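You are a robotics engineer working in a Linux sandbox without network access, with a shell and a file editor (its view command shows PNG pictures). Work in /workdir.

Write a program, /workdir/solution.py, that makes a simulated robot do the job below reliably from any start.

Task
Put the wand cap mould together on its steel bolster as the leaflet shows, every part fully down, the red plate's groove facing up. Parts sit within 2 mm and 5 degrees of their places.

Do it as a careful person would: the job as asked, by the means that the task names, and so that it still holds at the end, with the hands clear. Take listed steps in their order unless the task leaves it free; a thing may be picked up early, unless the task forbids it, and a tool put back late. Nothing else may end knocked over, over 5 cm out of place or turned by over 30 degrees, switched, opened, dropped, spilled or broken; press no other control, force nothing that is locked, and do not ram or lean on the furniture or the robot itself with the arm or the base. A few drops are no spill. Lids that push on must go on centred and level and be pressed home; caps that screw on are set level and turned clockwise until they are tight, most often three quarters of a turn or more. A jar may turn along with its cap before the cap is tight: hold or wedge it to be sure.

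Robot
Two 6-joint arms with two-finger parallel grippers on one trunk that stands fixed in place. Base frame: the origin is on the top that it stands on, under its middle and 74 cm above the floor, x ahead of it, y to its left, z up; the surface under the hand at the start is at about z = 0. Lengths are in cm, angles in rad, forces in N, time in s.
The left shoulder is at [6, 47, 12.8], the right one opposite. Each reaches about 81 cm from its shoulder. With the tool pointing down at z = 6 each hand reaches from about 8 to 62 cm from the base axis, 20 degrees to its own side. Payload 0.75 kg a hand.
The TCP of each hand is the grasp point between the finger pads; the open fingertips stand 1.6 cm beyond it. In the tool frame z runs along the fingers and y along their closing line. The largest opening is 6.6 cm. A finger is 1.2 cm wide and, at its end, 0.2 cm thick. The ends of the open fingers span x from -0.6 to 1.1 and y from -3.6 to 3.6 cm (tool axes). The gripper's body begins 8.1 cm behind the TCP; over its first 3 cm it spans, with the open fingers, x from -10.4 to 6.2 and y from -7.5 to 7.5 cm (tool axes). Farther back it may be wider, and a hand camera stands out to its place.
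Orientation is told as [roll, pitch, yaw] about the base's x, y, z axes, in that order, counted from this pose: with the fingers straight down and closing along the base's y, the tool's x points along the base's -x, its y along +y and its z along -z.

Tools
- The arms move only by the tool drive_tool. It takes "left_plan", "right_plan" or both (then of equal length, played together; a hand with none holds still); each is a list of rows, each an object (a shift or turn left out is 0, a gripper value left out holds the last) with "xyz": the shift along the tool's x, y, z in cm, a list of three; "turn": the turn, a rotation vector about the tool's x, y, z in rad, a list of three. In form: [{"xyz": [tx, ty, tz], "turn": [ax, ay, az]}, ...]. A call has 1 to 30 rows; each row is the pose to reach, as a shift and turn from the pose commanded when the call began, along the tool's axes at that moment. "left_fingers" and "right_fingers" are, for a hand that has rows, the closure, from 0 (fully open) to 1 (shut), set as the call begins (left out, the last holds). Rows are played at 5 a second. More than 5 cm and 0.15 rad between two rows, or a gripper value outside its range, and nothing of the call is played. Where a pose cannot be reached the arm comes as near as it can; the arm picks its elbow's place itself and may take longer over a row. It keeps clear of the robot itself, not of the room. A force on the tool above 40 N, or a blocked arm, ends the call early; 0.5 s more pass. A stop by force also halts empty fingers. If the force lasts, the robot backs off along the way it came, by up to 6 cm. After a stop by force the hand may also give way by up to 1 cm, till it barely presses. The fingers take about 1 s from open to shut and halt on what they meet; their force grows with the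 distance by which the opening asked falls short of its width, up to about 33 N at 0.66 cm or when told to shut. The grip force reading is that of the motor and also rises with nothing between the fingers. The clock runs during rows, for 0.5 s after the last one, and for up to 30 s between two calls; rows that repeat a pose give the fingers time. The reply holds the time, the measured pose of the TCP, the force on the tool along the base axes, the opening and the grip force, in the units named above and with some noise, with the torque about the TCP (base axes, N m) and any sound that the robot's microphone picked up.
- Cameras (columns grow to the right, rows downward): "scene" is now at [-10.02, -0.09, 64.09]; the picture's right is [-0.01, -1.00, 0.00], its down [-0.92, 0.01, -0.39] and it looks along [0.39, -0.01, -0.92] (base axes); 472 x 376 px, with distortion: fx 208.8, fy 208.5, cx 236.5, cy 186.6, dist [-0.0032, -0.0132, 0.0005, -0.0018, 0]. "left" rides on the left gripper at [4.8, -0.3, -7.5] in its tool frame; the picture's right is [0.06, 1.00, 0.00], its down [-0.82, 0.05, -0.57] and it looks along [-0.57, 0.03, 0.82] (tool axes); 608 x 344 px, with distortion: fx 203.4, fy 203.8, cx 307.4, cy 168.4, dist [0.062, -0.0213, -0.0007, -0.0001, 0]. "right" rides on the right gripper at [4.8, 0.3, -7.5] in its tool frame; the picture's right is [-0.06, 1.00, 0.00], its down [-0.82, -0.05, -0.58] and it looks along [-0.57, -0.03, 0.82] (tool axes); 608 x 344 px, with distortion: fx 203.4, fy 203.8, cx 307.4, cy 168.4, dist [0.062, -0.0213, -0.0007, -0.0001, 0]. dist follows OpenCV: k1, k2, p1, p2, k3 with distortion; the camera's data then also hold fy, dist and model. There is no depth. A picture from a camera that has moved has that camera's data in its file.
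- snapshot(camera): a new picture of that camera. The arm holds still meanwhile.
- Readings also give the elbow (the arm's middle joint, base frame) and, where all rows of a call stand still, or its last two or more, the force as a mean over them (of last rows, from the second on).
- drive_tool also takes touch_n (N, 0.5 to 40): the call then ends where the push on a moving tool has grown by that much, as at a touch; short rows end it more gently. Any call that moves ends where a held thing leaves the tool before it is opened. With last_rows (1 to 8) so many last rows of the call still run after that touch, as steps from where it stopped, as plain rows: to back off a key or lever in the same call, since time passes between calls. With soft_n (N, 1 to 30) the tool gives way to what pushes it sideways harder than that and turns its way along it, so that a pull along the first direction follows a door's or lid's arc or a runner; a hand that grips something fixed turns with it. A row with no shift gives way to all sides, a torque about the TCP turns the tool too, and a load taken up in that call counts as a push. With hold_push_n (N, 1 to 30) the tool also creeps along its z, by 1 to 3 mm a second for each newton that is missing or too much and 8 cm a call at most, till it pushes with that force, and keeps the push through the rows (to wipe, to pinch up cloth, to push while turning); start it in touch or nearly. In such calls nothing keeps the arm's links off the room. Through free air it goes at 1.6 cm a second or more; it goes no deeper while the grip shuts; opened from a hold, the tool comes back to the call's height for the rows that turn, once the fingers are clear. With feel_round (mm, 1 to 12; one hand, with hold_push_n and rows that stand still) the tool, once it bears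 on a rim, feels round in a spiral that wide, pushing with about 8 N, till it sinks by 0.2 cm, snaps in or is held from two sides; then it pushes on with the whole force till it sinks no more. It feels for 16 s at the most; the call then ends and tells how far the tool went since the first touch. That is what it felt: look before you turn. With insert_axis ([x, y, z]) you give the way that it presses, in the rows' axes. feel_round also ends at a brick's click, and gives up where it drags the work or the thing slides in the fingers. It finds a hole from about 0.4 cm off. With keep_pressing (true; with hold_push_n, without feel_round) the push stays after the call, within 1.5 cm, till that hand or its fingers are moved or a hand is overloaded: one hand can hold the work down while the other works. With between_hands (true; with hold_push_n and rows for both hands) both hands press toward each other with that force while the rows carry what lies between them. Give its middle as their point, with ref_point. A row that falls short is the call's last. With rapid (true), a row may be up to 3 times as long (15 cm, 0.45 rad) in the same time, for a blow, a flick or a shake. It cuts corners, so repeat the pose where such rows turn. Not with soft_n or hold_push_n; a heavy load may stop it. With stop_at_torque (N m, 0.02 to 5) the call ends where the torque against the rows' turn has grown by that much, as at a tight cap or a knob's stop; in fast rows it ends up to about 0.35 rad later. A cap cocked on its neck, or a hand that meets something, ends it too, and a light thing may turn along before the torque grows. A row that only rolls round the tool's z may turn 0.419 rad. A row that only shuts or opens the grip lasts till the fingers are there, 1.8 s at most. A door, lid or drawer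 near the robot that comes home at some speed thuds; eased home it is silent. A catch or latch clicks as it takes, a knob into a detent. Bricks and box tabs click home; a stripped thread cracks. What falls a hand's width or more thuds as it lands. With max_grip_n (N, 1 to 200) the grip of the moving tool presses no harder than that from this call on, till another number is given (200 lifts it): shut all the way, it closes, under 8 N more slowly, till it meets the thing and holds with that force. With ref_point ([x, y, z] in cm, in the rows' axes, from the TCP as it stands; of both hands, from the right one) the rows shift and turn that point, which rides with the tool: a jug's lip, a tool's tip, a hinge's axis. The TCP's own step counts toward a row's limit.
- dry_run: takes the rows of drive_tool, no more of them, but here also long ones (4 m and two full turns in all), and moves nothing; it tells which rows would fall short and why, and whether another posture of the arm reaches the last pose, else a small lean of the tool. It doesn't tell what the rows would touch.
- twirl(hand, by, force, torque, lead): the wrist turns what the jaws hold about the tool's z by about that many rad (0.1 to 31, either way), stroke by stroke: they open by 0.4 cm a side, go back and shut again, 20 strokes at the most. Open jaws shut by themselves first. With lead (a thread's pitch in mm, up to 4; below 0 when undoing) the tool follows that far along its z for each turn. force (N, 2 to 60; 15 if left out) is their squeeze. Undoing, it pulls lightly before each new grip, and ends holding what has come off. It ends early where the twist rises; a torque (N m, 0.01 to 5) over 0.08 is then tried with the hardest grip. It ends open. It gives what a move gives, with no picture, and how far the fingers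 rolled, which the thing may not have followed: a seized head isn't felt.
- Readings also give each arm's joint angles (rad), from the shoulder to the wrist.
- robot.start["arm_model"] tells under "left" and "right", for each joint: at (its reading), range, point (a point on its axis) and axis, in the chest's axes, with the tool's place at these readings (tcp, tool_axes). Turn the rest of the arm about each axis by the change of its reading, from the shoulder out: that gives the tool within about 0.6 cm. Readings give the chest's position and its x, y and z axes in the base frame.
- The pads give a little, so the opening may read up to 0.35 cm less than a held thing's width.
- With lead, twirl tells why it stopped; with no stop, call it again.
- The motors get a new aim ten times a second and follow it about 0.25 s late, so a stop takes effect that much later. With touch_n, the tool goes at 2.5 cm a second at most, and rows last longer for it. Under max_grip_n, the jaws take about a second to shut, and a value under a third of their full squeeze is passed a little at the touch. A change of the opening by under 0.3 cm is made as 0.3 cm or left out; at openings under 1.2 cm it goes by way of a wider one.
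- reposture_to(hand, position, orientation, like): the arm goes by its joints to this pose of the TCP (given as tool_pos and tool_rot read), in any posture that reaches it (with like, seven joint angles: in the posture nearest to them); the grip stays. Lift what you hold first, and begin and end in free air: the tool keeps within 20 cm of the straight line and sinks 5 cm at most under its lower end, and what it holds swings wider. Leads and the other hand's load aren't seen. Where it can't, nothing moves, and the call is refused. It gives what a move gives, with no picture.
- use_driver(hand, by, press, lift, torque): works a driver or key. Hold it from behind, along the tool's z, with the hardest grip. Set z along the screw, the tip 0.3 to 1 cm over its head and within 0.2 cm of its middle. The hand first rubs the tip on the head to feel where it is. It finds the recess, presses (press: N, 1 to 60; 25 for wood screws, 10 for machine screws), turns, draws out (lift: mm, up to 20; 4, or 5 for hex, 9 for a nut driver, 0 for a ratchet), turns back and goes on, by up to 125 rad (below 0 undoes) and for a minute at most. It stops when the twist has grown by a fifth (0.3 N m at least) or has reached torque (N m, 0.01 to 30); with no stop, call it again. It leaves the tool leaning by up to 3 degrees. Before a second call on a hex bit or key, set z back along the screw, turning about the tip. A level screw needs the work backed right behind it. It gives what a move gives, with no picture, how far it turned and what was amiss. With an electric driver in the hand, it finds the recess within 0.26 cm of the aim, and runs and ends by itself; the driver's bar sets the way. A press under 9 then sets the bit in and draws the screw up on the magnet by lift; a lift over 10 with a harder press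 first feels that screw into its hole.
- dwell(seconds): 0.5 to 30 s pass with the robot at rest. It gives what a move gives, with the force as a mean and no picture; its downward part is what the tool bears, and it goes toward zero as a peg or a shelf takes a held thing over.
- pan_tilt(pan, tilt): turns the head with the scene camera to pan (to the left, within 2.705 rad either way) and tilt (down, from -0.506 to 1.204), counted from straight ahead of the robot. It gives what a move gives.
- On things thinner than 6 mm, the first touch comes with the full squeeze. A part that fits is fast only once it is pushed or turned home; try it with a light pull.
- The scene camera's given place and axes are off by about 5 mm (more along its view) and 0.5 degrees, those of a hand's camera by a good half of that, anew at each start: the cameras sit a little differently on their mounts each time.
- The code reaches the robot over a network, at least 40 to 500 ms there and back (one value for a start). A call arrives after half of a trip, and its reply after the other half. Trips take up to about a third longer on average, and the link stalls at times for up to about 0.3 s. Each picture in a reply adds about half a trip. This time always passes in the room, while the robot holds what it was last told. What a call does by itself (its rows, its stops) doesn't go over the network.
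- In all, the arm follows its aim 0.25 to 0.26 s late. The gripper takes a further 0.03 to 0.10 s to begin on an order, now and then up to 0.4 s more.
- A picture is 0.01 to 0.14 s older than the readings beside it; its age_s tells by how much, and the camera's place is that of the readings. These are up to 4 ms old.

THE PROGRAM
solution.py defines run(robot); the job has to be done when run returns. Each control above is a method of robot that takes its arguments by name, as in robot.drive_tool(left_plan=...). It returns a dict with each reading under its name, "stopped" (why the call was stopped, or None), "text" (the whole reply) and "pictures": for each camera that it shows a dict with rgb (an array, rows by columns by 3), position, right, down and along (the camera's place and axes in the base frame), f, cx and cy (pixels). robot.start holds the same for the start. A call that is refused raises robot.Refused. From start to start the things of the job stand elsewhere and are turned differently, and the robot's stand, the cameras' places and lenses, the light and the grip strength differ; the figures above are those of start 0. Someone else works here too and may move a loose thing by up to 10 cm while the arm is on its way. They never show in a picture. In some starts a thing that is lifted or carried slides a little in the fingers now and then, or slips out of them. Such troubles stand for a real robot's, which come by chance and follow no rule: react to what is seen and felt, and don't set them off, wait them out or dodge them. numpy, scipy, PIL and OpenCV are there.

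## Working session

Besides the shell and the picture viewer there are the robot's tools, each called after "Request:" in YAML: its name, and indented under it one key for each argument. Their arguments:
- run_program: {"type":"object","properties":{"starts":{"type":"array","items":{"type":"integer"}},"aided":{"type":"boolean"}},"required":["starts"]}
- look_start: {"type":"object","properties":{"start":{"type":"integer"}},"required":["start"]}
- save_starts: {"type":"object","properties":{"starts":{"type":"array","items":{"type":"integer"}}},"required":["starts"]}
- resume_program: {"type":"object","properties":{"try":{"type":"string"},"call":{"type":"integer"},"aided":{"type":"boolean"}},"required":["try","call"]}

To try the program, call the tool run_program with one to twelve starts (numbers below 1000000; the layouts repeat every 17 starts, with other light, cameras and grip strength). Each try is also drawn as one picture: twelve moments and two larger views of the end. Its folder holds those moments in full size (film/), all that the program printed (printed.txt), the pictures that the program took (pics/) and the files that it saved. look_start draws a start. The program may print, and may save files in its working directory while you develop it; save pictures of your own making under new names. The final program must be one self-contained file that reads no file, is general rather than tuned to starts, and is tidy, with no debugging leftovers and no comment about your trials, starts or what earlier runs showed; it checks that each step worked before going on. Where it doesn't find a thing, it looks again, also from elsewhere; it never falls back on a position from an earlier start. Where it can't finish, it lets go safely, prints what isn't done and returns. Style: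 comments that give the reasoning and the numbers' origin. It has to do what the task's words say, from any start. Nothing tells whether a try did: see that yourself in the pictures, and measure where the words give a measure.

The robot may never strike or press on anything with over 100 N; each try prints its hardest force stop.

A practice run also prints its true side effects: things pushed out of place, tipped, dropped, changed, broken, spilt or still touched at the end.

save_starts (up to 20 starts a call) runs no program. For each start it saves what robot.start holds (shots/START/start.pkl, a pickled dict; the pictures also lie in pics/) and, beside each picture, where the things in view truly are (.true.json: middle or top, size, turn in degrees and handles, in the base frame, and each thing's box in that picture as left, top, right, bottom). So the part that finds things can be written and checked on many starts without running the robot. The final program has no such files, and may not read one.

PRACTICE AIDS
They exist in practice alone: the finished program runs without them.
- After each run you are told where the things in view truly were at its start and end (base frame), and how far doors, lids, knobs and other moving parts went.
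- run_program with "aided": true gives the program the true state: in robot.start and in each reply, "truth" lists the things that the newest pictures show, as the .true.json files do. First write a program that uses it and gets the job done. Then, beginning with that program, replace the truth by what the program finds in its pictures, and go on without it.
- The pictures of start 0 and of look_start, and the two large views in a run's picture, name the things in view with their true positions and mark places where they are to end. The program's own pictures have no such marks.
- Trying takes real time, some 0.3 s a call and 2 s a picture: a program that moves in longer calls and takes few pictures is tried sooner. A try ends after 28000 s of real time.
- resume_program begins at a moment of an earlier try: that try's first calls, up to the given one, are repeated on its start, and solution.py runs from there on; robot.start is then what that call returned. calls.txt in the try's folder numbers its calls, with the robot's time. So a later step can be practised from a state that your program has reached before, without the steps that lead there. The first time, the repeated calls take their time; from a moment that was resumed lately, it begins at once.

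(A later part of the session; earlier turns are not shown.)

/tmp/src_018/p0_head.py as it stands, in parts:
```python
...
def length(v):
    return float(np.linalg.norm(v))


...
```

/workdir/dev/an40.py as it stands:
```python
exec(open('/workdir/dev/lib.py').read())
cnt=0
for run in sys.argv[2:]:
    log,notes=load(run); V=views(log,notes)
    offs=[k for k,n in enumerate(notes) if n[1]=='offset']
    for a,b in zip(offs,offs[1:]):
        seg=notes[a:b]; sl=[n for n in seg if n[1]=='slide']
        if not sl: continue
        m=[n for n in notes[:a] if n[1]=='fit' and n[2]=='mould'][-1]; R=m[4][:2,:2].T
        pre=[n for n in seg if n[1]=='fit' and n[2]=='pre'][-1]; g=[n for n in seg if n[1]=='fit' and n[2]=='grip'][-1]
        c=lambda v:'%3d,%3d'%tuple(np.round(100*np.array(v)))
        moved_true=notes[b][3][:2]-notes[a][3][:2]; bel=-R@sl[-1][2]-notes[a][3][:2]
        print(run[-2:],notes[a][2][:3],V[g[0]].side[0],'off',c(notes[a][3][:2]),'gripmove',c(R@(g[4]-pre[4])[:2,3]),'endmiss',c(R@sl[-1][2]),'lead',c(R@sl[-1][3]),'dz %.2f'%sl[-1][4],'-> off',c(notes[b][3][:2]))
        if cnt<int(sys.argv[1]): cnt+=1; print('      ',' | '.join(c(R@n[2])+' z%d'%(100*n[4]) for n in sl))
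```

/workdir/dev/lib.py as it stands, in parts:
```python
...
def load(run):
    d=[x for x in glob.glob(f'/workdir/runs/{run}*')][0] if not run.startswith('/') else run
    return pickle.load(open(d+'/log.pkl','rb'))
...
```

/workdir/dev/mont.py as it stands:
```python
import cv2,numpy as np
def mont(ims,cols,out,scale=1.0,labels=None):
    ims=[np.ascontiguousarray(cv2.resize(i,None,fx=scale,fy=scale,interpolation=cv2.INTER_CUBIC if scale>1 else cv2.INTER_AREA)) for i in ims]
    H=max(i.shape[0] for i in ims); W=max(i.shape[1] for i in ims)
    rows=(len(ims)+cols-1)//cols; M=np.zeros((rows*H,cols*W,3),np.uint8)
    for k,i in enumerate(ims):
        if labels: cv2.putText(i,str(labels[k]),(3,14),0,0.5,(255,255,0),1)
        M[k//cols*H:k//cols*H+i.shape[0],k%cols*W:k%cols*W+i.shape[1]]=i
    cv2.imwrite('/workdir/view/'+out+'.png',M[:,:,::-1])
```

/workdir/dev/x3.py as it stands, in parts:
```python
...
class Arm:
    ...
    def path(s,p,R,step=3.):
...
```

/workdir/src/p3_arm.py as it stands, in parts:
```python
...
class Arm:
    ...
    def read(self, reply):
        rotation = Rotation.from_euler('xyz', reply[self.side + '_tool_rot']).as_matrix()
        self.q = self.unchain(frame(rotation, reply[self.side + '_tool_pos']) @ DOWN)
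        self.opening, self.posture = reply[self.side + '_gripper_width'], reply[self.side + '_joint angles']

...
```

```bash
cd /workdir && cat dev/lib.py; cat > dev/an41.py <<'E'
exec(open('/workdir/dev/lib.py').read())
for d in sorted(glob.glob('/workdir/runs/'+sys.argv[1]+'*')):
    if not os.path.exists(d+'/log.pkl'): continue
    log,notes=load(d); out=[]
    for n in notes:
        if n[1]=='lowered' and n[2] in('gold plate','silver plate','red plate','blue plate','sprue bush','locating ring','guide bush'): out.append('\n   ['+n[2][:7]+']' if 'bush' not in n[2] else '['+n[2][:7]+']')
        if n[1]=='offset': out.append('%s(%d,%d|%d)'%(n[2][:1],*np.round(100*n[3][:2]),100*length(n[3][:2]))+(' b(%d,%d)'%tuple(np.round(100*n[3][2:])) if n[2][0]=='l' else ''))
    print(os.path.basename(d),' '.join(out))
E
OMP_NUM_THREADS=1 python dev/an41.py 019
```

```text
import glob,pickle,sys,os,time
sys.path.insert(0,'/workdir/dev')
for _f in sorted(glob.glob('/workdir/src/p*.py')): exec(compile(open(_f).read(),_f,'exec'))
from mont import mont
np.set_printoptions(linewidth=200,suppress=True,precision=3)
def note(*a): pass
def canvas(v,k=2): return cv2.resize(v.rgb,None,fx=k,fy=k,interpolation=cv2.INTER_CUBIC)
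def dots(im,v,P,col=(255,0,0),k=2,r=0):
    for x,y in (v.pixels(P)+0.5)*k-0.5:
        if 0<=x<im.shape[1]-1 and 0<=y<im.shape[0]-1:
            if r: cv2.circle(im,(int(round(x)),int(round(y))),r,col,-1)
            else: im[int(round(y)),int(round(x))]=col
    return im
def crop(im,c,w,h=None):
    h=h or w; x,y=int(c[0]),int(c[1]); p=np.pad(im,((h,h),(w,w),(0,0))); x=np.clip(x,0,im.shape[1]); y=np.clip(y,0,im.shape[0])
    return p[y+h-h//2:y+h+h//2,x+w-w//2:x+w+w//2].copy()
def toolof(r,h): return frame(Rotation.from_euler('xyz',r[h+'_tool_rot']).as_matrix()@np.diag([-1,1,-1]),r[h+'_tool_pos'])
def load(run):
    d=[x for x in glob.glob(f'/workdir/runs/{run}*')][0] if not run.startswith('/') else run
    return pickle.load(open(d+'/log.pkl','rb'))
class _Rb: pass
def views(log,notes):
    "index in log -> View with calibration as at that time"
    rb=_Rb(); rb.start=log[0][2]; arms={h:Arm(rb,h) for h in('left','right')}; out={}
    for n in notes:
        if n[1]=='look':
            _,_,h,q,ld,op,err,mount=n[:8]; a=arms[h]; a.q,a.load,a.opening,a.errors,a.mount=q,ld,op,err,mount
            v=View(log[n[0]][2]['pictures'][h],a.camera(q,ld)[0],finger_bodies(a.tool(),op)); v.tool=a.tool(); v.side=h; v.opening=op; v.truth=log[n[0]][2].get('truth'); out[n[0]]=v
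    return out
SH={s.name:s for s in(BOLSTER,GOLD,SILVER,RED,BLUE,RACK,BOARD,PIN,PILLAR,BUSH,SPRUE,RING)}
def scene_of(log,notes):
    i=[n[0] for n in notes if n[1]=='scene'][0]; p=log[i][2]['pictures']['scene']; return View(p,camera_pose(p))
def truth_of(log,upto=10**9):
    tr={}
    for k,a,r in log[:upto]:
        for t in r.get('truth') or (): tr.setdefault((t['name'],tuple(t['centre'])),t)
    return list(tr.values())
def scatter(sets,xr,yr,title,W=360,H=300):
    im=np.full((H,W,3),255,np.uint8)
    for t in np.linspace(0,1,6):
        cv2.line(im,(int(t*(W-1)),0),(int(t*(W-1)),H),(225,225,225)); cv2.line(im,(0,int((1-t)*(H-1))),(W,int((1-t)*(H-1))),(225,225,225))
        cv2.putText(im,'%.2g'%(xr[0]+t*(xr[1]-xr[0])),(int(t*(W-30)),H-3),0,0.33,(0,120,0)); cv2.putText(im,'%.2g'%(yr[0]+t*(yr[1]-yr[0])),(0,int((1-t)*(H-22))+10),0,0.33,(0,120,0))
    for xs,ys,col in sets:
        for x,y in zip(xs,ys): cv2.circle(im,(int((x-xr[0])/(xr[1]-xr[0])*W),int((1-(y-yr[0])/(yr[1]-yr[0]))*H)),2,col,-1)
    cv2.putText(im,title,(60,12),0,0.45,(0,0,0)); cv2.rectangle(im,(0,0),(W-1,H-1),(0,0,0)); return im
019_start36 
   [gold pl] g(-4,4|5) 
   [silver ] s(-8,15|16) s(-6,14|14) s(-9,13|15) s(-7,15|16) [guide b] [guide b] s(1,6|5) 
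   [red pla] r(2,1|2) 
   [blue pl] b(12,17|20) b(-3,18|17) b(-23,11|25) b(0,10|9) [sprue b] b(2,10|10) 
   [locatin] l(-8,9|11) b(-5,9) l(-3,-1|2) b(-10,0)
019_start37 
   [gold pl] g(7,2|6) 
   [silver ] s(10,9|13) s(5,-13|14) s(11,7|12) s(14,-2|13) [guide b] [guide b] s(0,8|8) 
   [red pla] r(12,5|13) r(13,-3|13) r(13,-2|12) r(14,1|14) 
   [blue pl] b(15,8|17) b(11,-10|14) b(13,2|12) b(14,-2|14) [sprue b] b(4,7|8) 
   [locatin] l(10,12|16) b(4,9) l(-6,8|9) b(-5,4)
019_start38 
   [gold pl] g(6,-2|6) 
   [silver ] s(-3,-12|12) s(-2,-11|10) [guide b] [guide b] s(-2,-2|2) 
   [red pla] r(8,-4|9) 
   [blue pl] b(12,-4|12) b(13,2|12) b(13,3|12) b(7,4|8) [sprue b] b(6,4|7) 
   [locatin] l(8,-10|12) b(9,-6) 
   [locatin] l(14,-11|17) b(9,-10) 
   [locatin] l(1,-4|3) b(2,-2)
019_start40 
019_start42 
   [gold pl] g(-5,3|5) 
   [silver ] s(-11,11|15) s(-15,5|16) s(-12,10|15) s(-12,10|15) [guide b] [guide b] s(-13,5|14) s(-8,7|10) 
   [red pla] r(-7,14|15) r(-8,11|13) r(-8,13|14) r(-8,10|12) r(-7,13|14) r(-7,13|14) r(-8,11|13) r(-7,13|14) r(-7,13|14) r(-7,13|14)
019_start43 
   [gold pl] g(-2,-2|3) 
   [silver ] s(-3,-11|11) s(-13,-6|13) s(-11,-10|14) s(-2,-12|11) [guide b] [guide b] s(-10,-4|11) s(-7,-11|13) s(-7,-11|13) s(-4,-11|12) 
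   [red pla] r(-3,-11|11) r(-14,-5|15) r(-8,-11|14) r(-10,-11|14) 
   [blue pl] b(-11,-14|17) b(-15,-11|18) b(-9,-13|15) b(-13,-13|18) [sprue b] b(-11,-8|13) b(-10,-14|17) b(-12,-13|17) b(-15,-10|17) 
   [locatin] l(-8,-13|15) b(-10,-7) l(17,-10|19) b(10,-14) l(12,-12|17) b(8,-13) l(12,-8|14) b(8,-12)
019_start45 
   [gold pl] g(2,-3|4) 
   [silver ] s(17,0|16) s(-10,8|12) s(12,-2|12) s(5,-3|5) [guide b] [guide b] s(-4,2|4) 
   [red pla] r(-4,-4|5) 
   [blue pl] b(10,3|10) [sprue b] b(10,2|10) 
   [locatin] l(16,-3|16) b(18,0) l(18,-15|23) b(14,-12) l(-1,2|2) b(7,-5)
019_start47 
   [gold pl] g(-4,6|6) 
   [silver ] s(10,13|16) s(-16,3|16) s(-14,7|15) s(-14,1|14) [guide b] [guide b] s(-6,0|5) 
   [red pla] r(-11,10|14) r(-15,4|15) r(-16,1|15) r(-15,2|15) 
   [blue pl] b(-13,5|13) b(-14,4|14) b(-10,-1|9) [sprue b] b(-5,-4|6) 
   [locatin] l(1,0|1) b(-3,-4)
019_start48 
019_start49 
   [gold pl] g(5,-1|4) 
   [silver ] s(7,-1|7) [guide b] [guide b] s(6,2|6) 
   [red pla] r(10,0|10) 
   [blue pl] b(-1,-5|5) [sprue b] b(2,-2|2) 
   [locatin] l(16,-16|22) b(11,-11) l(-14,8|15) b(-13,3) l(3,11|11) b(1,4) 
   [locatin] l(12,13|17) b(6,7) l(-2,-4|4) b(2,1)
019_start50 
   [gold pl] g(0,-4|4) 
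   [silver ] s(15,-4|15) s(-9,-11|14) s(-4,-13|13) s(-4,-12|13) [guide b] [guide b] s(-2,-3|3) 
   [red pla] r(6,-9|10) 
   [blue pl] b(11,-8|13) b(-6,-14|14) b(-8,-14|15) b(-4,-14|14) [sprue b] b(1,-12|11) b(-11,-14|18) b(-3,-13|12) b(-8,-2|8) 
   [locatin] l(18,-8|19) b(4,-10) l(-2,-3|3) b(2,-8)
```

```bash
cd /workdir && OMP_NUM_THREADS=1 python dev/odd.py 019_start38 019_start49 | grep -v "offset gold\|offset silver\|offset red" | tail -60; cat dev/show.py
```

```text
912 offset locating ring [ 0.08 -0.1   0.09 -0.06] [0.03 0.02]
923 reached [ 0.07  0.01 -0.25]
949 seat locating ring 0.76 [ 0.04 -0.02  0.14  0.4  -7.4  -2.1 ] 0.80
952 seat locating ring 0.72 [ 0.04 -0.03  0.11 -0.5  -6.5  -1.3 ] 0.86
997 seat locating ring 0.74 [ 0.09  0.01  0.1   1.4  -5.7   0.1 ] 0.79
1000 offset locating ring [ 0.14 -0.11  0.09 -0.1 ] [0.03 0.02]
1031 seat locating ring 0.76 [ 0.07  0.    0.1   0.4  -5.8   0.9 ] 0.82
1034 seat locating ring 0.72 [ 0.08 -0.01  0.08 -0.3  -5.6  -0.9 ] 0.86
1046 pressed locating ring -0.03
1054 seat locating ring 0.74 [ 0.06  0.01  0.09  0.3  -6.    0.8 ] 0.80
1057 seat locating ring 0.71 [ 0.06 -0.    0.06  0.   -4.9  -0.6 ] 0.85
1069 pressed locating ring -0.07
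1077 seat locating ring 0.75 [ 0.06  0.01  0.09  0.7  -5.9   0.5 ] 0.79
1080 seat locating ring 0.71 [ 0.06  0.01  0.07  0.1  -5.3  -1.2 ] 0.84
1093 reached [-0.01 -0.05 -0.2 ]
1123 seat locating ring 0.76 [ 0.09 -0.03  0.09  0.1  -6.1   0.4 ] 0.80
1126 seat locating ring 0.72 [ 0.09 -0.04  0.08 -0.4  -5.9  -0.8 ] 0.85
1138 pressed locating ring -0.03
1146 seat locating ring 0.74 [ 0.06 -0.03  0.1   0.4  -6.   -0.1 ] 0.80
1149 seat locating ring 0.71 [ 0.07 -0.03  0.08 -0.2  -5.4  -1.3 ] 0.85
1161 pressed locating ring -0.05
1169 seat locating ring 0.74 [ 0.06 -0.02  0.1   0.9  -6.1   0.4 ] 0.80
1172 seat locating ring 0.72 [ 0.07 -0.03  0.09 -0.3  -5.9  -1.  ] 0.85
1184 pressed locating ring -0.06
1192 seat locating ring 0.72 [ 0.04 -0.01  0.13  0.3  -6.9  -0.  ] 0.81
1195 offset locating ring [ 0.01 -0.04  0.02 -0.02] [0.03 0.02]
  max force 618: 26  views in survey 79
== 019_start49 979
539 mould 0.64 [ 0.01  0.07  0.    0.2   0.3  -0.1 ] 242
571 pre red plate 0.82 merit 0.82 [ 0.   -0.66 -0.74  0.6   0.4  -0.9 ]
610 seat red plate 0.98 [ 0.07 -0.01 -0.31 -0.9   0.7   0.2 ] 0.83
650 offset blue plate [-0.01 -0.05  0.    0.  ] [0.02 0.02]
695 offset blue plate [ 0.02 -0.02 -0.    0.  ] [0.03 0.02]
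699 pre locating ring 0.66 merit 0.67 [-0.11  0.08 -0.27  0.5   3.    0.  ]
707 pre locating ring 0.67 merit 0.60 [-0.01 -0.   -0.06 -0.6  -0.1  -0.  ]
736 offset locating ring [ 0.16 -0.16  0.11 -0.11] [0.03 0.03]
772 seat locating ring 0.92 [0.12 0.05 0.34 0.1  2.3  0.  ] 0.79
775 seat locating ring 0.72 [-0.04  0.07  0.06  0.8   4.7   0.3 ] 0.68
779 offset locating ring [-0.14  0.08 -0.13  0.03] [0.03 0.02]
814 mould 0.95 [-0.02  0.11 -0.25 -0.1   0.1  -0.3 ] 174
814 seat locating ring 0.89 [0.13 0.07 0.33 0.1  2.2  0.  ] 0.79
817 seat locating ring 0.65 [-0.06  0.07  0.12  0.1   7.2  -0.  ] 0.67
821 offset locating ring [0.03 0.11 0.01 0.04] [0.03 0.02]
859 mould 0.92 [-0.04  0.13 -0.25 -0.1   0.1  -0.2 ] 173
859 seat locating ring 0.91 [ 0.09 -0.01  0.31  0.2   2.3   0.  ] 0.77
862 seat locating ring 0.67 [-0.09 -0.01  0.14  0.3   7.9   0.5 ] 0.66
866 seat locating ring 0.71 [-0.06 -0.01  0.07  1.1   4.9   3.6 ] 0.73
903 mould 0.95 [ 0.02  0.16 -0.28 -0.1   0.1  -0.3 ] 167
903 seat locating ring 0.89 [0.13 0.05 0.33 0.5  2.3  0.  ] 0.79
906 seat locating ring 0.67 [ 0.02  0.05  0.18 -1.8  -6.1   2.  ] 0.66
910 seat locating ring 0.68 [-0.04  0.05  0.07  1.5   5.7   3.9 ] 0.74
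921 pressed locating ring 0.03
926 mould 0.95 [ 0.01  0.14 -0.26 -0.1   0.1  -0.3 ] 169
926 seat locating ring 0.94 [0.15 0.06 0.34 0.4  2.2  0.  ] 0.80
929 seat locating ring 0.67 [-0.01  0.09  0.08  0.7   4.5  -1.2 ] 0.67
933 offset locating ring [0.12 0.13 0.06 0.07] [0.03 0.02]
967 seat locating ring 0.91 [ 0.07 -0.03  0.33  0.5   2.    0.  ] 0.77
970 seat locating ring 0.69 [-0.02 -0.04  0.19 -1.2  -6.7   3.5 ] 0.68
974 offset locating ring [-0.02 -0.04  0.02  0.01] [0.03 0.02]
  max force 629: 29  views in survey 49
# python dev/show.py RUN [from to] : prints notes ; python dev/show.py RUN pics i j k : overlays
exec(open('/workdir/dev/lib.py').read())
log,notes=load(sys.argv[1]); args=sys.argv[2:]
def fmt(x):
    if isinstance(x,np.ndarray):
        if x.shape==(4,4): return '@'+str(x[:3,3].round(2))+'t%.0f'%(tilt_of(x)/DEG)
        if x.shape==(6,): return str(np.r_[x[:3],x[3:]/DEG].round(2))
        return str(x.round(2))
    if isinstance(x,(float,np.floating)): return '%.2f'%x
    return str(x)
if args and args[0] in('pics','full'):
    V=views(log,notes); ims=[]; lab=[]
    for i in map(int,args[1:]):
        i=max(k for k in V if k<=i); v=V[i]; k=2 if args[0]=='full' else 3; im=canvas(v,k); c=None
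        for n in notes:
            if n[1]=='fit' and i<=n[0]<min([j for j in V if j>i],default=1e9):
                sh=SH[n[3]]; e=v.edges(sh,n[4],[]); dots(im,v,moved(n[4],e[:,:3]),(255,0,0),k,1 if k==3 else 0)
                if c is None or n[2]!='mould': c=v.pixels(moved(n[4],(0,0,sh.height/2)))*k
        ims.append(im if args[0]=='full' else crop(im,c if c is not None else (912,560),520,420)); lab.append(str(i))
    mont(ims,1 if args[0]=='full' and len(ims)<2 else 2 if args[0]=='full' else 3,'a',1 if args[0]!='full' or len(ims)<2 else 0.66,lab)
else:
    a,b=(int(args[0]),int(args[1])) if len(args)>1 else (0,1e9)
    skip=set(('look','follow')+tuple(x[1:] for x in args[2:] if x[0]=='-'))
    for n in notes:
        if a<=n[0]<=b and n[1] not in skip and not(n[1]=='fit' and n[2] in skip): print(' '.join(fmt(x) for x in n))
    for i,(k,ar,r) in enumerate(log):
        if a<=i<=b and (r.get('stopped') or 'refused' in r or any('short' in x or 'out of reach' in x for x in r)): print(i,k,{x:r[x] for x in r if x in('stopped','refused') or 'short' in x or 'reach' in x})
```

```bash
cd /workdir && cat dev/tr.py; OMP_NUM_THREADS=1 python dev/tr.py 019_start38 912 952 1034 1195 | grep -i "ring\|sprue\|blue\|bolster\|==" ; OMP_NUM_THREADS=1 python dev/show.py 019_start38 pics 909 912 949 952 1031 1034
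```

```text
exec(open('/workdir/dev/lib.py').read())
log,notes=load(sys.argv[1])
for i in map(int,sys.argv[2:]):
    i=max(k for k in range(min(i,len(log)-1)+1) if log[k][2].get('truth'))
    print(i,'; '.join('%s %s y%s t%s'%(t['name'][:12],t['centre'],t.get('yaw'),t.get('tilt')) for t in log[i][2]['truth']))
912 mould bolste [26.8, -2.7, 1.2] y-90.0 t0; gold strippe [26.8, -2.7, 2.9] y90.0 t0; silver cavit [26.8, -2.7, 4.5] y90.0 t0; red runner p [26.8, -2.8, 6.1] y90.0 t0; blue top pla [26.7, -2.8, 7.3] y90.0 t0; core pin [26.8, 1.2, 3.1] y78.0 t0; core pin [26.8, -1.4, 3.1] y-84.0 t0; core pin [26.8, -4.0, 3.1] y17.0 t0; core pin [26.8, -6.6, 3.1] y-178.0 t0; guide pillar [26.8, 4.1, 4.3] y135.0 t1; guide bush [26.8, 4.1, 4.5] y145.0 t0; guide pillar [26.8, -9.5, 4.3] y-61.0 t1; guide bush [26.8, -9.5, 4.5] y-9.0 t0; sprue bush [26.7, -2.8, 8.1] y92.0 t0; locating rin [26.7, -2.8, 8.6] y154.0 t0; blue hose pl [42.1, 45.2, 0.7] y180.0 t90
952 mould bolste [26.8, -2.7, 1.2] y-90.0 t0; gold strippe [26.8, -2.7, 2.9] y90.0 t0; silver cavit [26.8, -2.7, 4.5] y90.0 t0; red runner p [26.8, -2.8, 6.1] y90.0 t0; blue top pla [26.7, -2.7, 7.3] y90.0 t0; core pin [26.8, 1.2, 3.1] y78.0 t0; core pin [26.8, -1.4, 3.1] y-84.0 t0; core pin [26.8, -4.0, 3.1] y17.0 t0; core pin [26.8, -6.6, 3.1] y-178.0 t0; guide pillar [26.8, 4.1, 4.3] y135.0 t1; guide bush [26.8, 4.1, 4.5] y145.0 t0; guide pillar [26.8, -9.5, 4.3] y-61.0 t1; guide bush [26.8, -9.5, 4.5] y-9.0 t0; sprue bush [26.7, -2.7, 8.1] y92.0 t0; locating rin [26.7, -2.7, 8.6] y151.0 t0; blue hose pl [42.1, 45.2, 0.7] y180.0 t90
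1034 mould bolste [26.8, -2.7, 1.2] y-90.0 t0; gold strippe [26.8, -2.7, 2.9] y90.0 t0; silver cavit [26.8, -2.7, 4.5] y90.0 t0; red runner p [26.8, -2.8, 6.1] y90.0 t0; blue top pla [26.7, -2.7, 7.3] y90.0 t0; core pin [26.8, 1.2, 3.1] y78.0 t0; core pin [26.8, -1.4, 3.1] y-84.0 t0; core pin [26.8, -4.0, 3.1] y17.0 t0; core pin [26.8, -6.6, 3.1] y-178.0 t0; guide pillar [26.8, 4.1, 4.3] y134.0 t1; guide bush [26.8, 4.1, 4.5] y145.0 t0; guide pillar [26.8, -9.5, 4.3] y-61.0 t1; guide bush [26.8, -9.5, 4.5] y-8.0 t0; sprue bush [26.7, -2.7, 8.1] y91.0 t0; locating rin [26.7, -2.7, 8.6] y78.0 t0; blue hose pl [42.1, 45.2, 0.7] y180.0 t90
1195 mould bolste [26.8, -2.7, 1.2] y-90.0 t0; gold strippe [26.8, -2.7, 2.9] y90.0 t0; silver cavit [26.8, -2.7, 4.5] y90.0 t0; red runner p [26.8, -2.7, 6.1] y90.0 t0; blue top pla [26.8, -2.7, 7.3] y90.0 t0; core pin [26.8, 1.2, 3.1] y78.0 t0; core pin [26.8, -1.4, 3.1] y-84.0 t0; core pin [26.8, -4.0, 3.1] y17.0 t0; core pin [26.8, -6.6, 3.1] y-178.0 t0; guide pillar [26.8, 4.1, 4.3] y134.0 t0; guide bush [26.8, 4.1, 4.5] y145.0 t0; guide pillar [26.8, -9.5, 4.3] y-61.0 t0; guide bush [26.8, -9.5, 4.5] y-8.0 t0; sprue bush [26.7, -2.7, 8.1] y92.0 t0; locating rin [26.7, -2.7, 8.6] y49.0 t0; blue hose pl [42.1, 45.2, 0.7] y180.0 t90
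```

View /workdir/view/a.png

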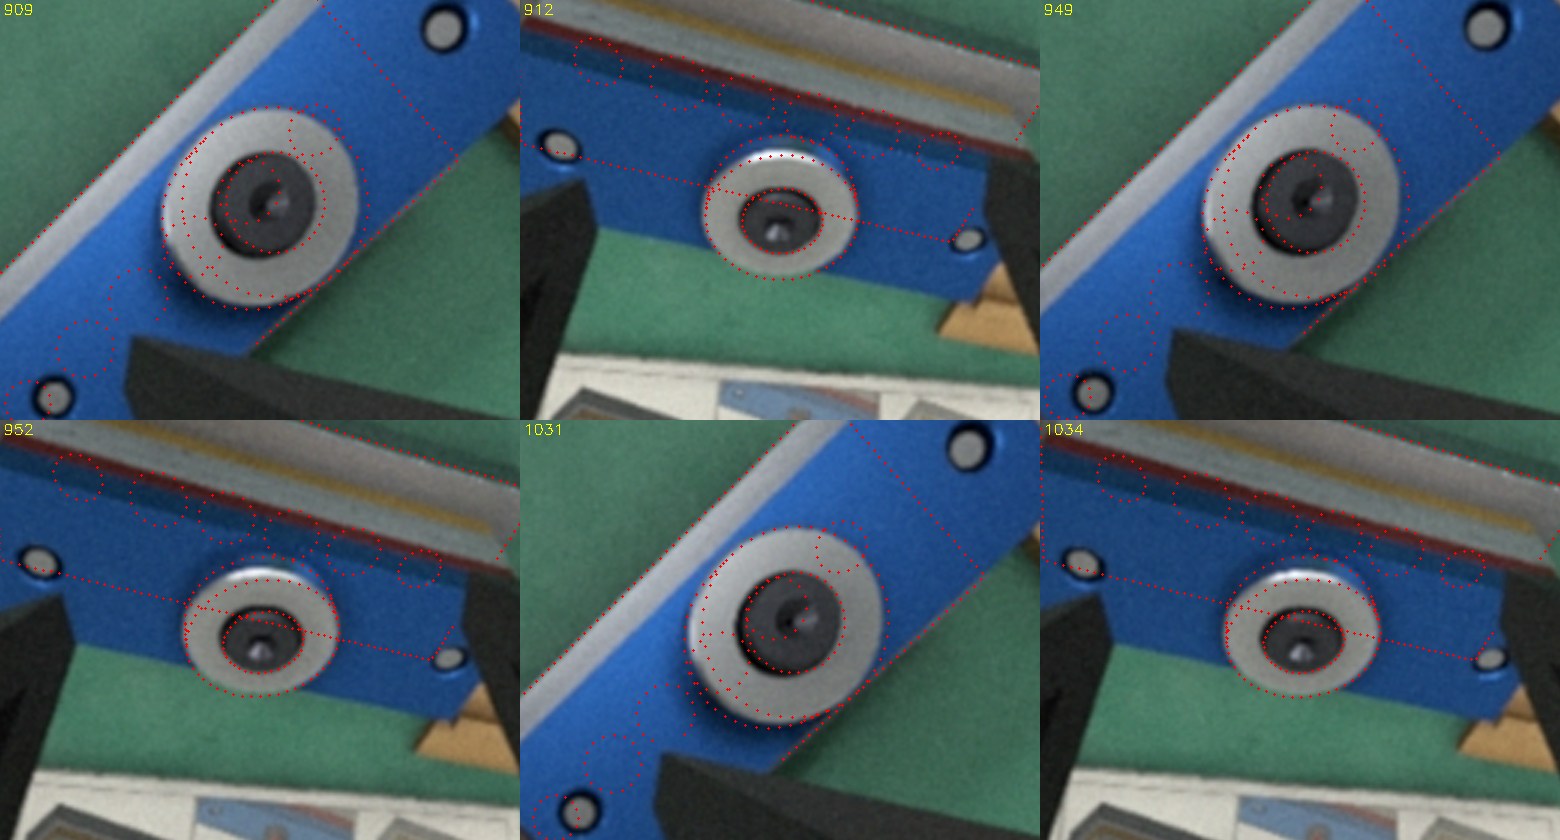

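```bash
cd /workdir && OMP_NUM_THREADS=1 python dev/an40.py 200 019_start36 019_start37 019_start38 019_start43 019_start45 019_start49 019_start50 | grep -A1 " loc "
```

```text
36 loc l off  -8,  9 gripmove  -1,  4 endmiss  -3, -4 lead  16,-45 dz -0.06 -> off  -3, -1
         9,-13 z0 | -10,-15 z4 | -15,-14 z1 |   3, -4 z-3 |   4, -4 z-4 |   5, -3 z-3 |   4, -5 z-4 |  10, -1 z-4 |   6, -2 z-4 |   6, -1 z-4 |   2, -4 z-5 |  -3, -4 z-6
--
37 loc l off  10, 12 gripmove  -2,  2 endmiss   0,-12 lead -20,-12 dz -0.16 -> off  -6,  8
        -9,-15 z0 | -13, -7 z-12 | -14, -8 z-12 |  -8, -1 z-14 |  -7, -1 z-14 |   4,  6 z-13 |   4,  6 z-12 |   4,  5 z-12 |   5,  4 z-13 |   5,  3 z-13 |  -1,-10 z-14 |   0,-12 z-15
--
38 loc r off   8,-10 gripmove   5,  7 endmiss   2, -2 lead   2,-18 dz -0.01 -> off  14,-11
       -14,  3 z0 | -14,  0 z0 |   3, -2 z0 |   3, -4 z0 |   3, -4 z0 |   4, -4 z0 |   5, -4 z0 |   3, -3 z0 |   3, -3 z0 |   2, -3 z0 |   2, -2 z0 |   2, -2 z0
38 loc r off  14,-11 gripmove   4, -5 endmiss   1, -2 lead -13, 19 dz -0.04 -> off   1, -4
       -13, 14 z0 | -12, 11 z0 |  -3,  5 z1 |  -2,  4 z1 |   5, -2 z-3 |   5, -3 z-3 |   1, -2 z-3
--
43 loc l off  -8,-13 gripmove  -3, -7 endmiss  -8, -2 lead  21,  4 dz -0.07 -> off  17,-10
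        11, 20 z0 |  23,  6 z-3 |  13,  0 z-4 |   4, -4 z-4 |   3, -3 z-4 |   2, -3 z-4 |   1, -3 z-4 |  -3, -1 z-4 |  -8, -2 z-4 |  -8, -2 z-5 |  -8, -2 z-5 |  -8, -2 z-6
43 loc l off  17,-10 gripmove  -4, -4 endmiss  -3,  1 lead -32, 23 dz -0.05 -> off  12,-12
       -13, 14 z0 |  -3,  2 z-3 |  -3,  3 z-3 |  -3,  2 z-3 |  -3,  2 z-3 |  -3,  2 z-3 |  -3,  2 z-3 |  -3,  2 z-3 |  -3,  2 z-3 |  -4,  2 z-4 |  -3,  1 z-3 |  -3,  1 z-4
43 loc l off  12,-12 gripmove  -5, -5 endmiss  -2, -1 lead -32, 21 dz -0.04 -> off  12, -8
        -8, 17 z0 |   4, 10 z0 |  -5,  0 z0 |  -6,  1 z0 |  -6,  1 z0 |  -5,  0 z-1 |  -5,  0 z-1 |  -4,  0 z-1 |  -5,  0 z-1 |  -3,  0 z-1 |  -3,  1 z-1 |  -2, -1 z-4
--
45 loc r off  16, -3 gripmove   6,  1 endmiss -26, 22 lead  12,-29 dz 0.09 -> off  18,-15
       -21,  1 z0 | -21,  3 z-3 |  -5,  3 z0 |  -4, -4 z-1 |   8, -8 z0 |   9, -6 z-1 |  11, -7 z-2 |  11, -7 z-2 |  11, -6 z-3 |  11, -6 z-3 |   8, -4 z-4 | -26, 22 z8
45 loc r off  18,-15 gripmove  -2,  1 endmiss  -2, -1 lead -32, 26 dz -0.02 -> off  -1,  2
       -16, 14 z0 | -13, 14 z-2 |  -8,  7 z-4 |  -7,  4 z-4 |  -3, -1 z-2 |  -2, -1 z-2
49 loc l off  16,-16 gripmove  -1,  1 endmiss  12, -8 lead -21, 18 dz -0.01 -> off -14,  8
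       -15, 16 z0 |  -9, 18 z-1 | -15,  3 z5 | -14,  2 z-5 | -14,  2 z-5 | -14,  1 z-5 | -12,  2 z-5 |  11, -2 z0 |  17, -3 z1 |  25, -2 z5 |  11,-10 z8 |  12, -8 z0
49 loc l off -14,  8 gripmove  -4,  0 endmiss   5,  9 lead  20, -7 dz -0.02 -> off   3, 11
        18, -7 z0 |  13, -5 z0 |  10, -6 z-1 |   9, -6 z-1 | -13,-10 z0 | -13, -9 z-2 | -13, -9 z-3 |   4, 10 z-2 |   5, 11 z-1 |   2, 12 z27 |   7,  8 z-4 |   5,  9 z-2
49 loc l off   3, 11 gripmove  12, 16 endmiss  -3, -3 lead -11,-18 dz -0.05 -> off  12, 13
         0,-10 z0 |   2, -5 z-5 |   6,  3 z1 |  -3, -1 z-4 |  -3, -1 z-4 |  -4, -1 z-4 |  -2, -1 z-5 |  -3, -2 z-5 |  -3, -2 z-5 |  -3, -2 z-5 |  -3, -2 z-5 |  -3, -3 z-5
49 loc l off  12, 13 gripmove  -6,  3 endmiss   9,  8 lead -10,-65 dz -0.02 -> off  -2, -4
        -6,-17 z0 |  -4,-15 z0 |  -4,-14 z0 |  -4,-13 z0 |  -5,-14 z-1 |  -4,-13 z-1 |  -1, -6 z-3 |   1, -4 z-3 |   3, -1 z-3 |   4,  1 z-3 |   5,  2 z-3 |   9,  8 z-1
--
50 loc l off  18, -8 gripmove   3, -7 endmiss   0,  1 lead -34, 25 dz -0.02 -> off  -2, -3
       -21, 15 z0 | -11, 11 z-2 | -12,  9 z-2 |  -4,  1 z3 |   0,  1 z-2
```

```bash
cd /workdir && cat > dev/an42.py <<'E'
exec(open('/workdir/dev/lib.py').read())
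import collections
for run in sys.argv[1:]:
    log,notes=load(run); D=collections.defaultdict(list); last={'left':6.6,'right':6.6}
    for k,a,r in log[1:]:
        for h in last:
            if k=='drive_tool' and h+'_fingers' in a and a[h+'_fingers']<1:
                w=6.6*(1-a[h+'_fingers']); D[(round(w,1),'c' if w<last[h] else 'o')].append(r[h+'_gripper_width']-w)
            if h+'_gripper_width' in r: last[h]=r[h+'_gripper_width']
    print(run,' '.join('%s%s:%.3f±%.3f'%(k[0],k[1],np.mean(v),np.std(v)) for k,v in sorted(D.items())))
    print([ (n[0],round(n[5],2),round(n[7],2)) for n in notes if n[1]=='fit' and n[2]=='pre' and n[3]=='locating ring'])
print(log[-1][2]['right_gripper_width'],log[-1][2]['right_tool_pos'])
E
OMP_NUM_THREADS=1 python dev/an42.py 019_start36 019_start38 019_start43 019_start49; cat dev/build.py; sed -n 1,200p dev/mock.py
```

```text
019_start36 1.4c:0.005±0.045 2.1o:-0.010±0.000 2.5o:-0.002±0.013 2.6c:0.010±0.000 2.6o:0.025±0.045 3.0c:-0.010±0.000 3.1c:-0.015±0.015 3.3o:0.020±0.000 3.8c:0.040±0.000 5.6o:0.010±0.000 6.1c:0.100±0.160 6.3o:0.029±0.057 6.6c:0.010±0.000 6.6o:-0.090±0.111
[(901, np.float32(0.82), np.float64(0.88)), (908, np.float32(0.63), np.float64(0.84)), (943, np.float32(0.97), np.float64(0.95)), (952, np.float32(0.86), np.float64(0.93))]
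019_start38 1.4c:0.015±0.015 2.1o:-0.025±0.005 2.5o:-0.010±0.010 2.6c:-0.010±0.000 2.6o:0.060±0.000 3.0c:0.010±0.017 3.1c:-0.030±0.010 3.3o:-0.010±0.000 3.4c:-0.006±0.009 3.8c:0.000±0.000 5.6o:-0.028±0.021 6.1c:-0.014±0.033 6.3o:0.060±0.014 6.6o:-0.090±0.109
[(820, np.float32(0.68), np.float64(0.86)), (829, np.float32(0.77), np.float64(0.91)), (915, np.float32(0.99), np.float64(0.95)), (924, np.float32(0.83), np.float64(0.93)), (956, np.float32(0.8), np.float64(0.97)), (959, np.float32(0.93), np.float64(0.91)), (967, np.float32(0.78), np.float64(0.88)), (1003, np.float32(0.87), np.float64(0.95)), (1012, np.float32(0.79), np.float64(0.92)), (1084, np.float32(0.83), np.float64(0.98)), (1094, np.float32(0.69), np.float64(0.92))]
019_start43 1.4c:-0.020±0.000 2.1o:-0.030±0.000 2.5o:0.002±0.013 2.6c:0.000±0.000 2.6o:0.035±0.035 3.0c:-0.025±0.009 3.1c:-0.040±0.000 3.3o:0.010±0.000 3.8c:0.040±0.000 5.6o:-0.010±0.000 6.1c:0.063±0.111 6.3o:0.066±0.008 6.6o:-0.171±0.099
[(1230, np.float32(0.77), np.float64(0.89)), (1237, np.float32(0.73), np.float64(0.84)), (1272, np.float32(0.89), np.float64(0.95)), (1282, np.float32(0.81), np.float64(0.9)), (1313, np.float32(0.89), np.float64(0.92)), (1324, np.float32(0.85), np.float64(0.85)), (1355, np.float32(0.77), np.float64(0.91)), (1363, np.float32(0.81), np.float64(0.87))]
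019_start49 1.4c:0.015±0.025 2.1o:-0.025±0.015 2.5o:-0.022±0.013 2.6c:-0.010±0.000 2.6o:0.060±0.000 3.0c:-0.005±0.009 3.1c:-0.030±0.000 3.3o:0.000±0.000 3.4c:0.010±0.000 3.8c:0.010±0.000 5.6o:-0.013±0.043 6.1c:0.020±0.105 6.3o:0.060±0.000 6.6o:-0.069±0.095
[(699, np.float32(0.66), np.float64(0.67)), (707, np.float32(0.67), np.float64(0.6)), (743, np.float32(0.83), np.float64(0.91)), (750, np.float32(0.76), np.float64(0.93)), (783, np.float32(0.82), np.float64(0.92)), (792, np.float32(0.75), np.float64(0.92)), (825, np.float32(0.82), np.float64(0.87)), (837, np.float32(0.78), np.float64(0.92)), (870, np.float32(0.81), np.float64(0.97)), (877, np.float32(0.76), np.float64(0.92)), (937, np.float32(0.73), np.float64(0.95)), (945, np.float32(0.82), np.float64(0.9))]
6.58 [23.14, -56.0, 22.06]
import sys,glob,re
mode=sys.argv[1]
parts=[open(f).read() for f in sorted(glob.glob('/workdir/src/p*.py'))]
s=''.join(parts)
if mode=='final':
    s=re.sub(r'^ *note\(.*\)\n','',s,flags=re.M)
else:
    for f in sys.argv[2:]: s+='\n\n'+open('/workdir/dev/'+f+'.py').read()
    s+=open('/workdir/dev/rec.py').read()
open('/workdir/solution.py','w').write(s.rstrip()+'\n'); compile(s,'solution.py','exec'); print(s.count('\n'),'lines')
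# kinematic mock without pictures: checks the logic and the planner on all layouts
exec(open('/workdir/dev/lib.py').read())
import json,traceback
exec(open('/workdir/dev/aid.py').read().split('def aided_survey')[0])
class Mock:
    class Refused(Exception): pass
    def __init__(s,k):
        s.start=pickle.load(open(f'/workdir/shots/{k}/start.pkl','rb')); s.state=dict(s.start); s.state['stopped']=None; s.t=0; s.n=0; s.pics=0; s.cmd={}; s.truth={}
        for f in glob.glob(f'/workdir/shots/{k}/pics/*.true.json'):
            for t in json.load(open(f))['things']: s.truth[(t['name'],tuple(t['centre']))]=t
    def dry_run(s,**a): return {}
    def pan_tilt(s,**a): return dict(s.state)
    def reposture_to(s,hand,**a): s.cmd.pop(hand,None); return dict(s.state)
    def drive_tool(s,**a):
        h='left' if 'left_plan' in a else 'right'; arm=s.arms[h]; rows=a[h+'_plan']; assert 1<=len(rows)<=30
        T0=s.cmd.setdefault(h,arm.chain(arm.aim)[-1]); last=T0
        for r in rows:
            T=T0@motion(np.r_[r['xyz'],r['turn']]); d=step_of(inverse(last)@T); assert length(d[:3])<5 and length(d[3:])<0.15,d; last=T
        s.cmd[h]=T; aim=arm.unchain(T); q=aim.copy()
        for _ in range(4): q=aim-arm.lag(q,arm.heading)
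        R=arm.chain(q)[-1]; s.state[h+'_tool_pos']=R[:3,3]; s.state[h+'_tool_rot']=Rotation.from_matrix((R@DOWN)[:3,:3]).as_euler('xyz')
        if h+'_fingers' in a:
            w=(1-a[h+'_fingers'])*OPEN
            s.state[h+'_gripper_width']=w if w>0 else s.width-0.11
        s.t+=0.2*len(rows)+0.9; s.n+=1
        return dict(s.state)
shows_groove=lambda v,p:True
class MJob(Job):
    def sight(s,arm): s.robot.pics+=1
    def relocate(s,arm,thing): s.robot.width=thing.shape.width; return arm.look()
    def see_grip(s,arm,view): return arm.grip
    def see_mould(s,view,carried=()):
        stack,others=s.landmarks(view,list(carried)); s.robot.counts.append(len(view.edges(stack,s.bolster.pose,others)))
        return s.bolster.pose
    def see_seat(s,views,seat,thing):
        n=len(views[-1].edges(seat.shape,s.place_of(seat),[(a,shift(z=-0.2)@b) for a,b in s.bodies(thing)])); s.robot.counts.append(f'[{n}]'); return np.eye(4)
    def offset(s,views,seat,thing):
        s.k=getattr(s,'k',0)+1; return shift(0.15*(s.k%2),0)
    def find_missing(s): raise Trouble('mock: missing '+str([x.name for x in s.missing()]))
    def survey(s):
        for arm in s.arms: arm.anchor()
        s.park()
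        p=s.robot.start['pictures']['scene']; s.overview=View(p,camera_pose(p))
        for t in s.robot.truth.values():
            if t['name'] in SHAPES: P=true_poses(t); s.things.append(Thing(SHAPES[t['name']],P[np.random.randint(len(P))]))
            if t['name']=='mould leaflet': s.screens=[(Solid([(x,y,z) for x in(-21,21) for y,z in((-9.6,0),(9.6,0),(9.6,26.5),(2,26.5))]),lying_at(*t['centre'][:2],0,t['yaw']*DEG))]
        for sh in s.missing():      # things that the first pictures do not show
            for _ in range(KIT[sh]-sum(t.shape is sh for t in s.things)):
                t=Thing(sh,shift(25,0)); x,y=s.free_spots(t)[0]; t.pose=shift(x,y); s.things.append(t)
        s.bolster=[t for t in s.things if t.shape is BOLSTER][0]
        for arm in s.arms[::-1]:
            try: s.calibrate(arm)
            except Trouble: pass
def _look(s):
    s.robot.pics+=1; return s.preview(s.q)
Arm.look=_look
def _fm(s,p): s.mount_found=True
Arm.find_mount=_fm
plans=[]
def note(*a):
    if a[0]=='plan':
        T=a[3]@a[4]; plans.append(f"{a[1].split()[0][:3]}{a[1].split()[1][:2]}:{a[2][0]}{math.degrees(math.asin(-T[2,0]))*-1:.0f}")
if __name__=='__main__':
  for k in map(int,sys.argv[1:]):
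    np.random.seed(k); t0=time.process_time(); r=Mock(k); r.counts=[]; j=MJob(r); r.arms={a.side:a for a in j.arms}; plans.clear()
    try: j.run(); res='ok'
    except Exception: res=traceback.format_exc()[-700:]
    print(k,res,'t=%.0f calls=%d pics=%d cpu=%.0f'%(r.t,r.n,r.pics,time.process_time()-t0),' '.join(plans),'\n   ',*r.counts,flush=True)
```

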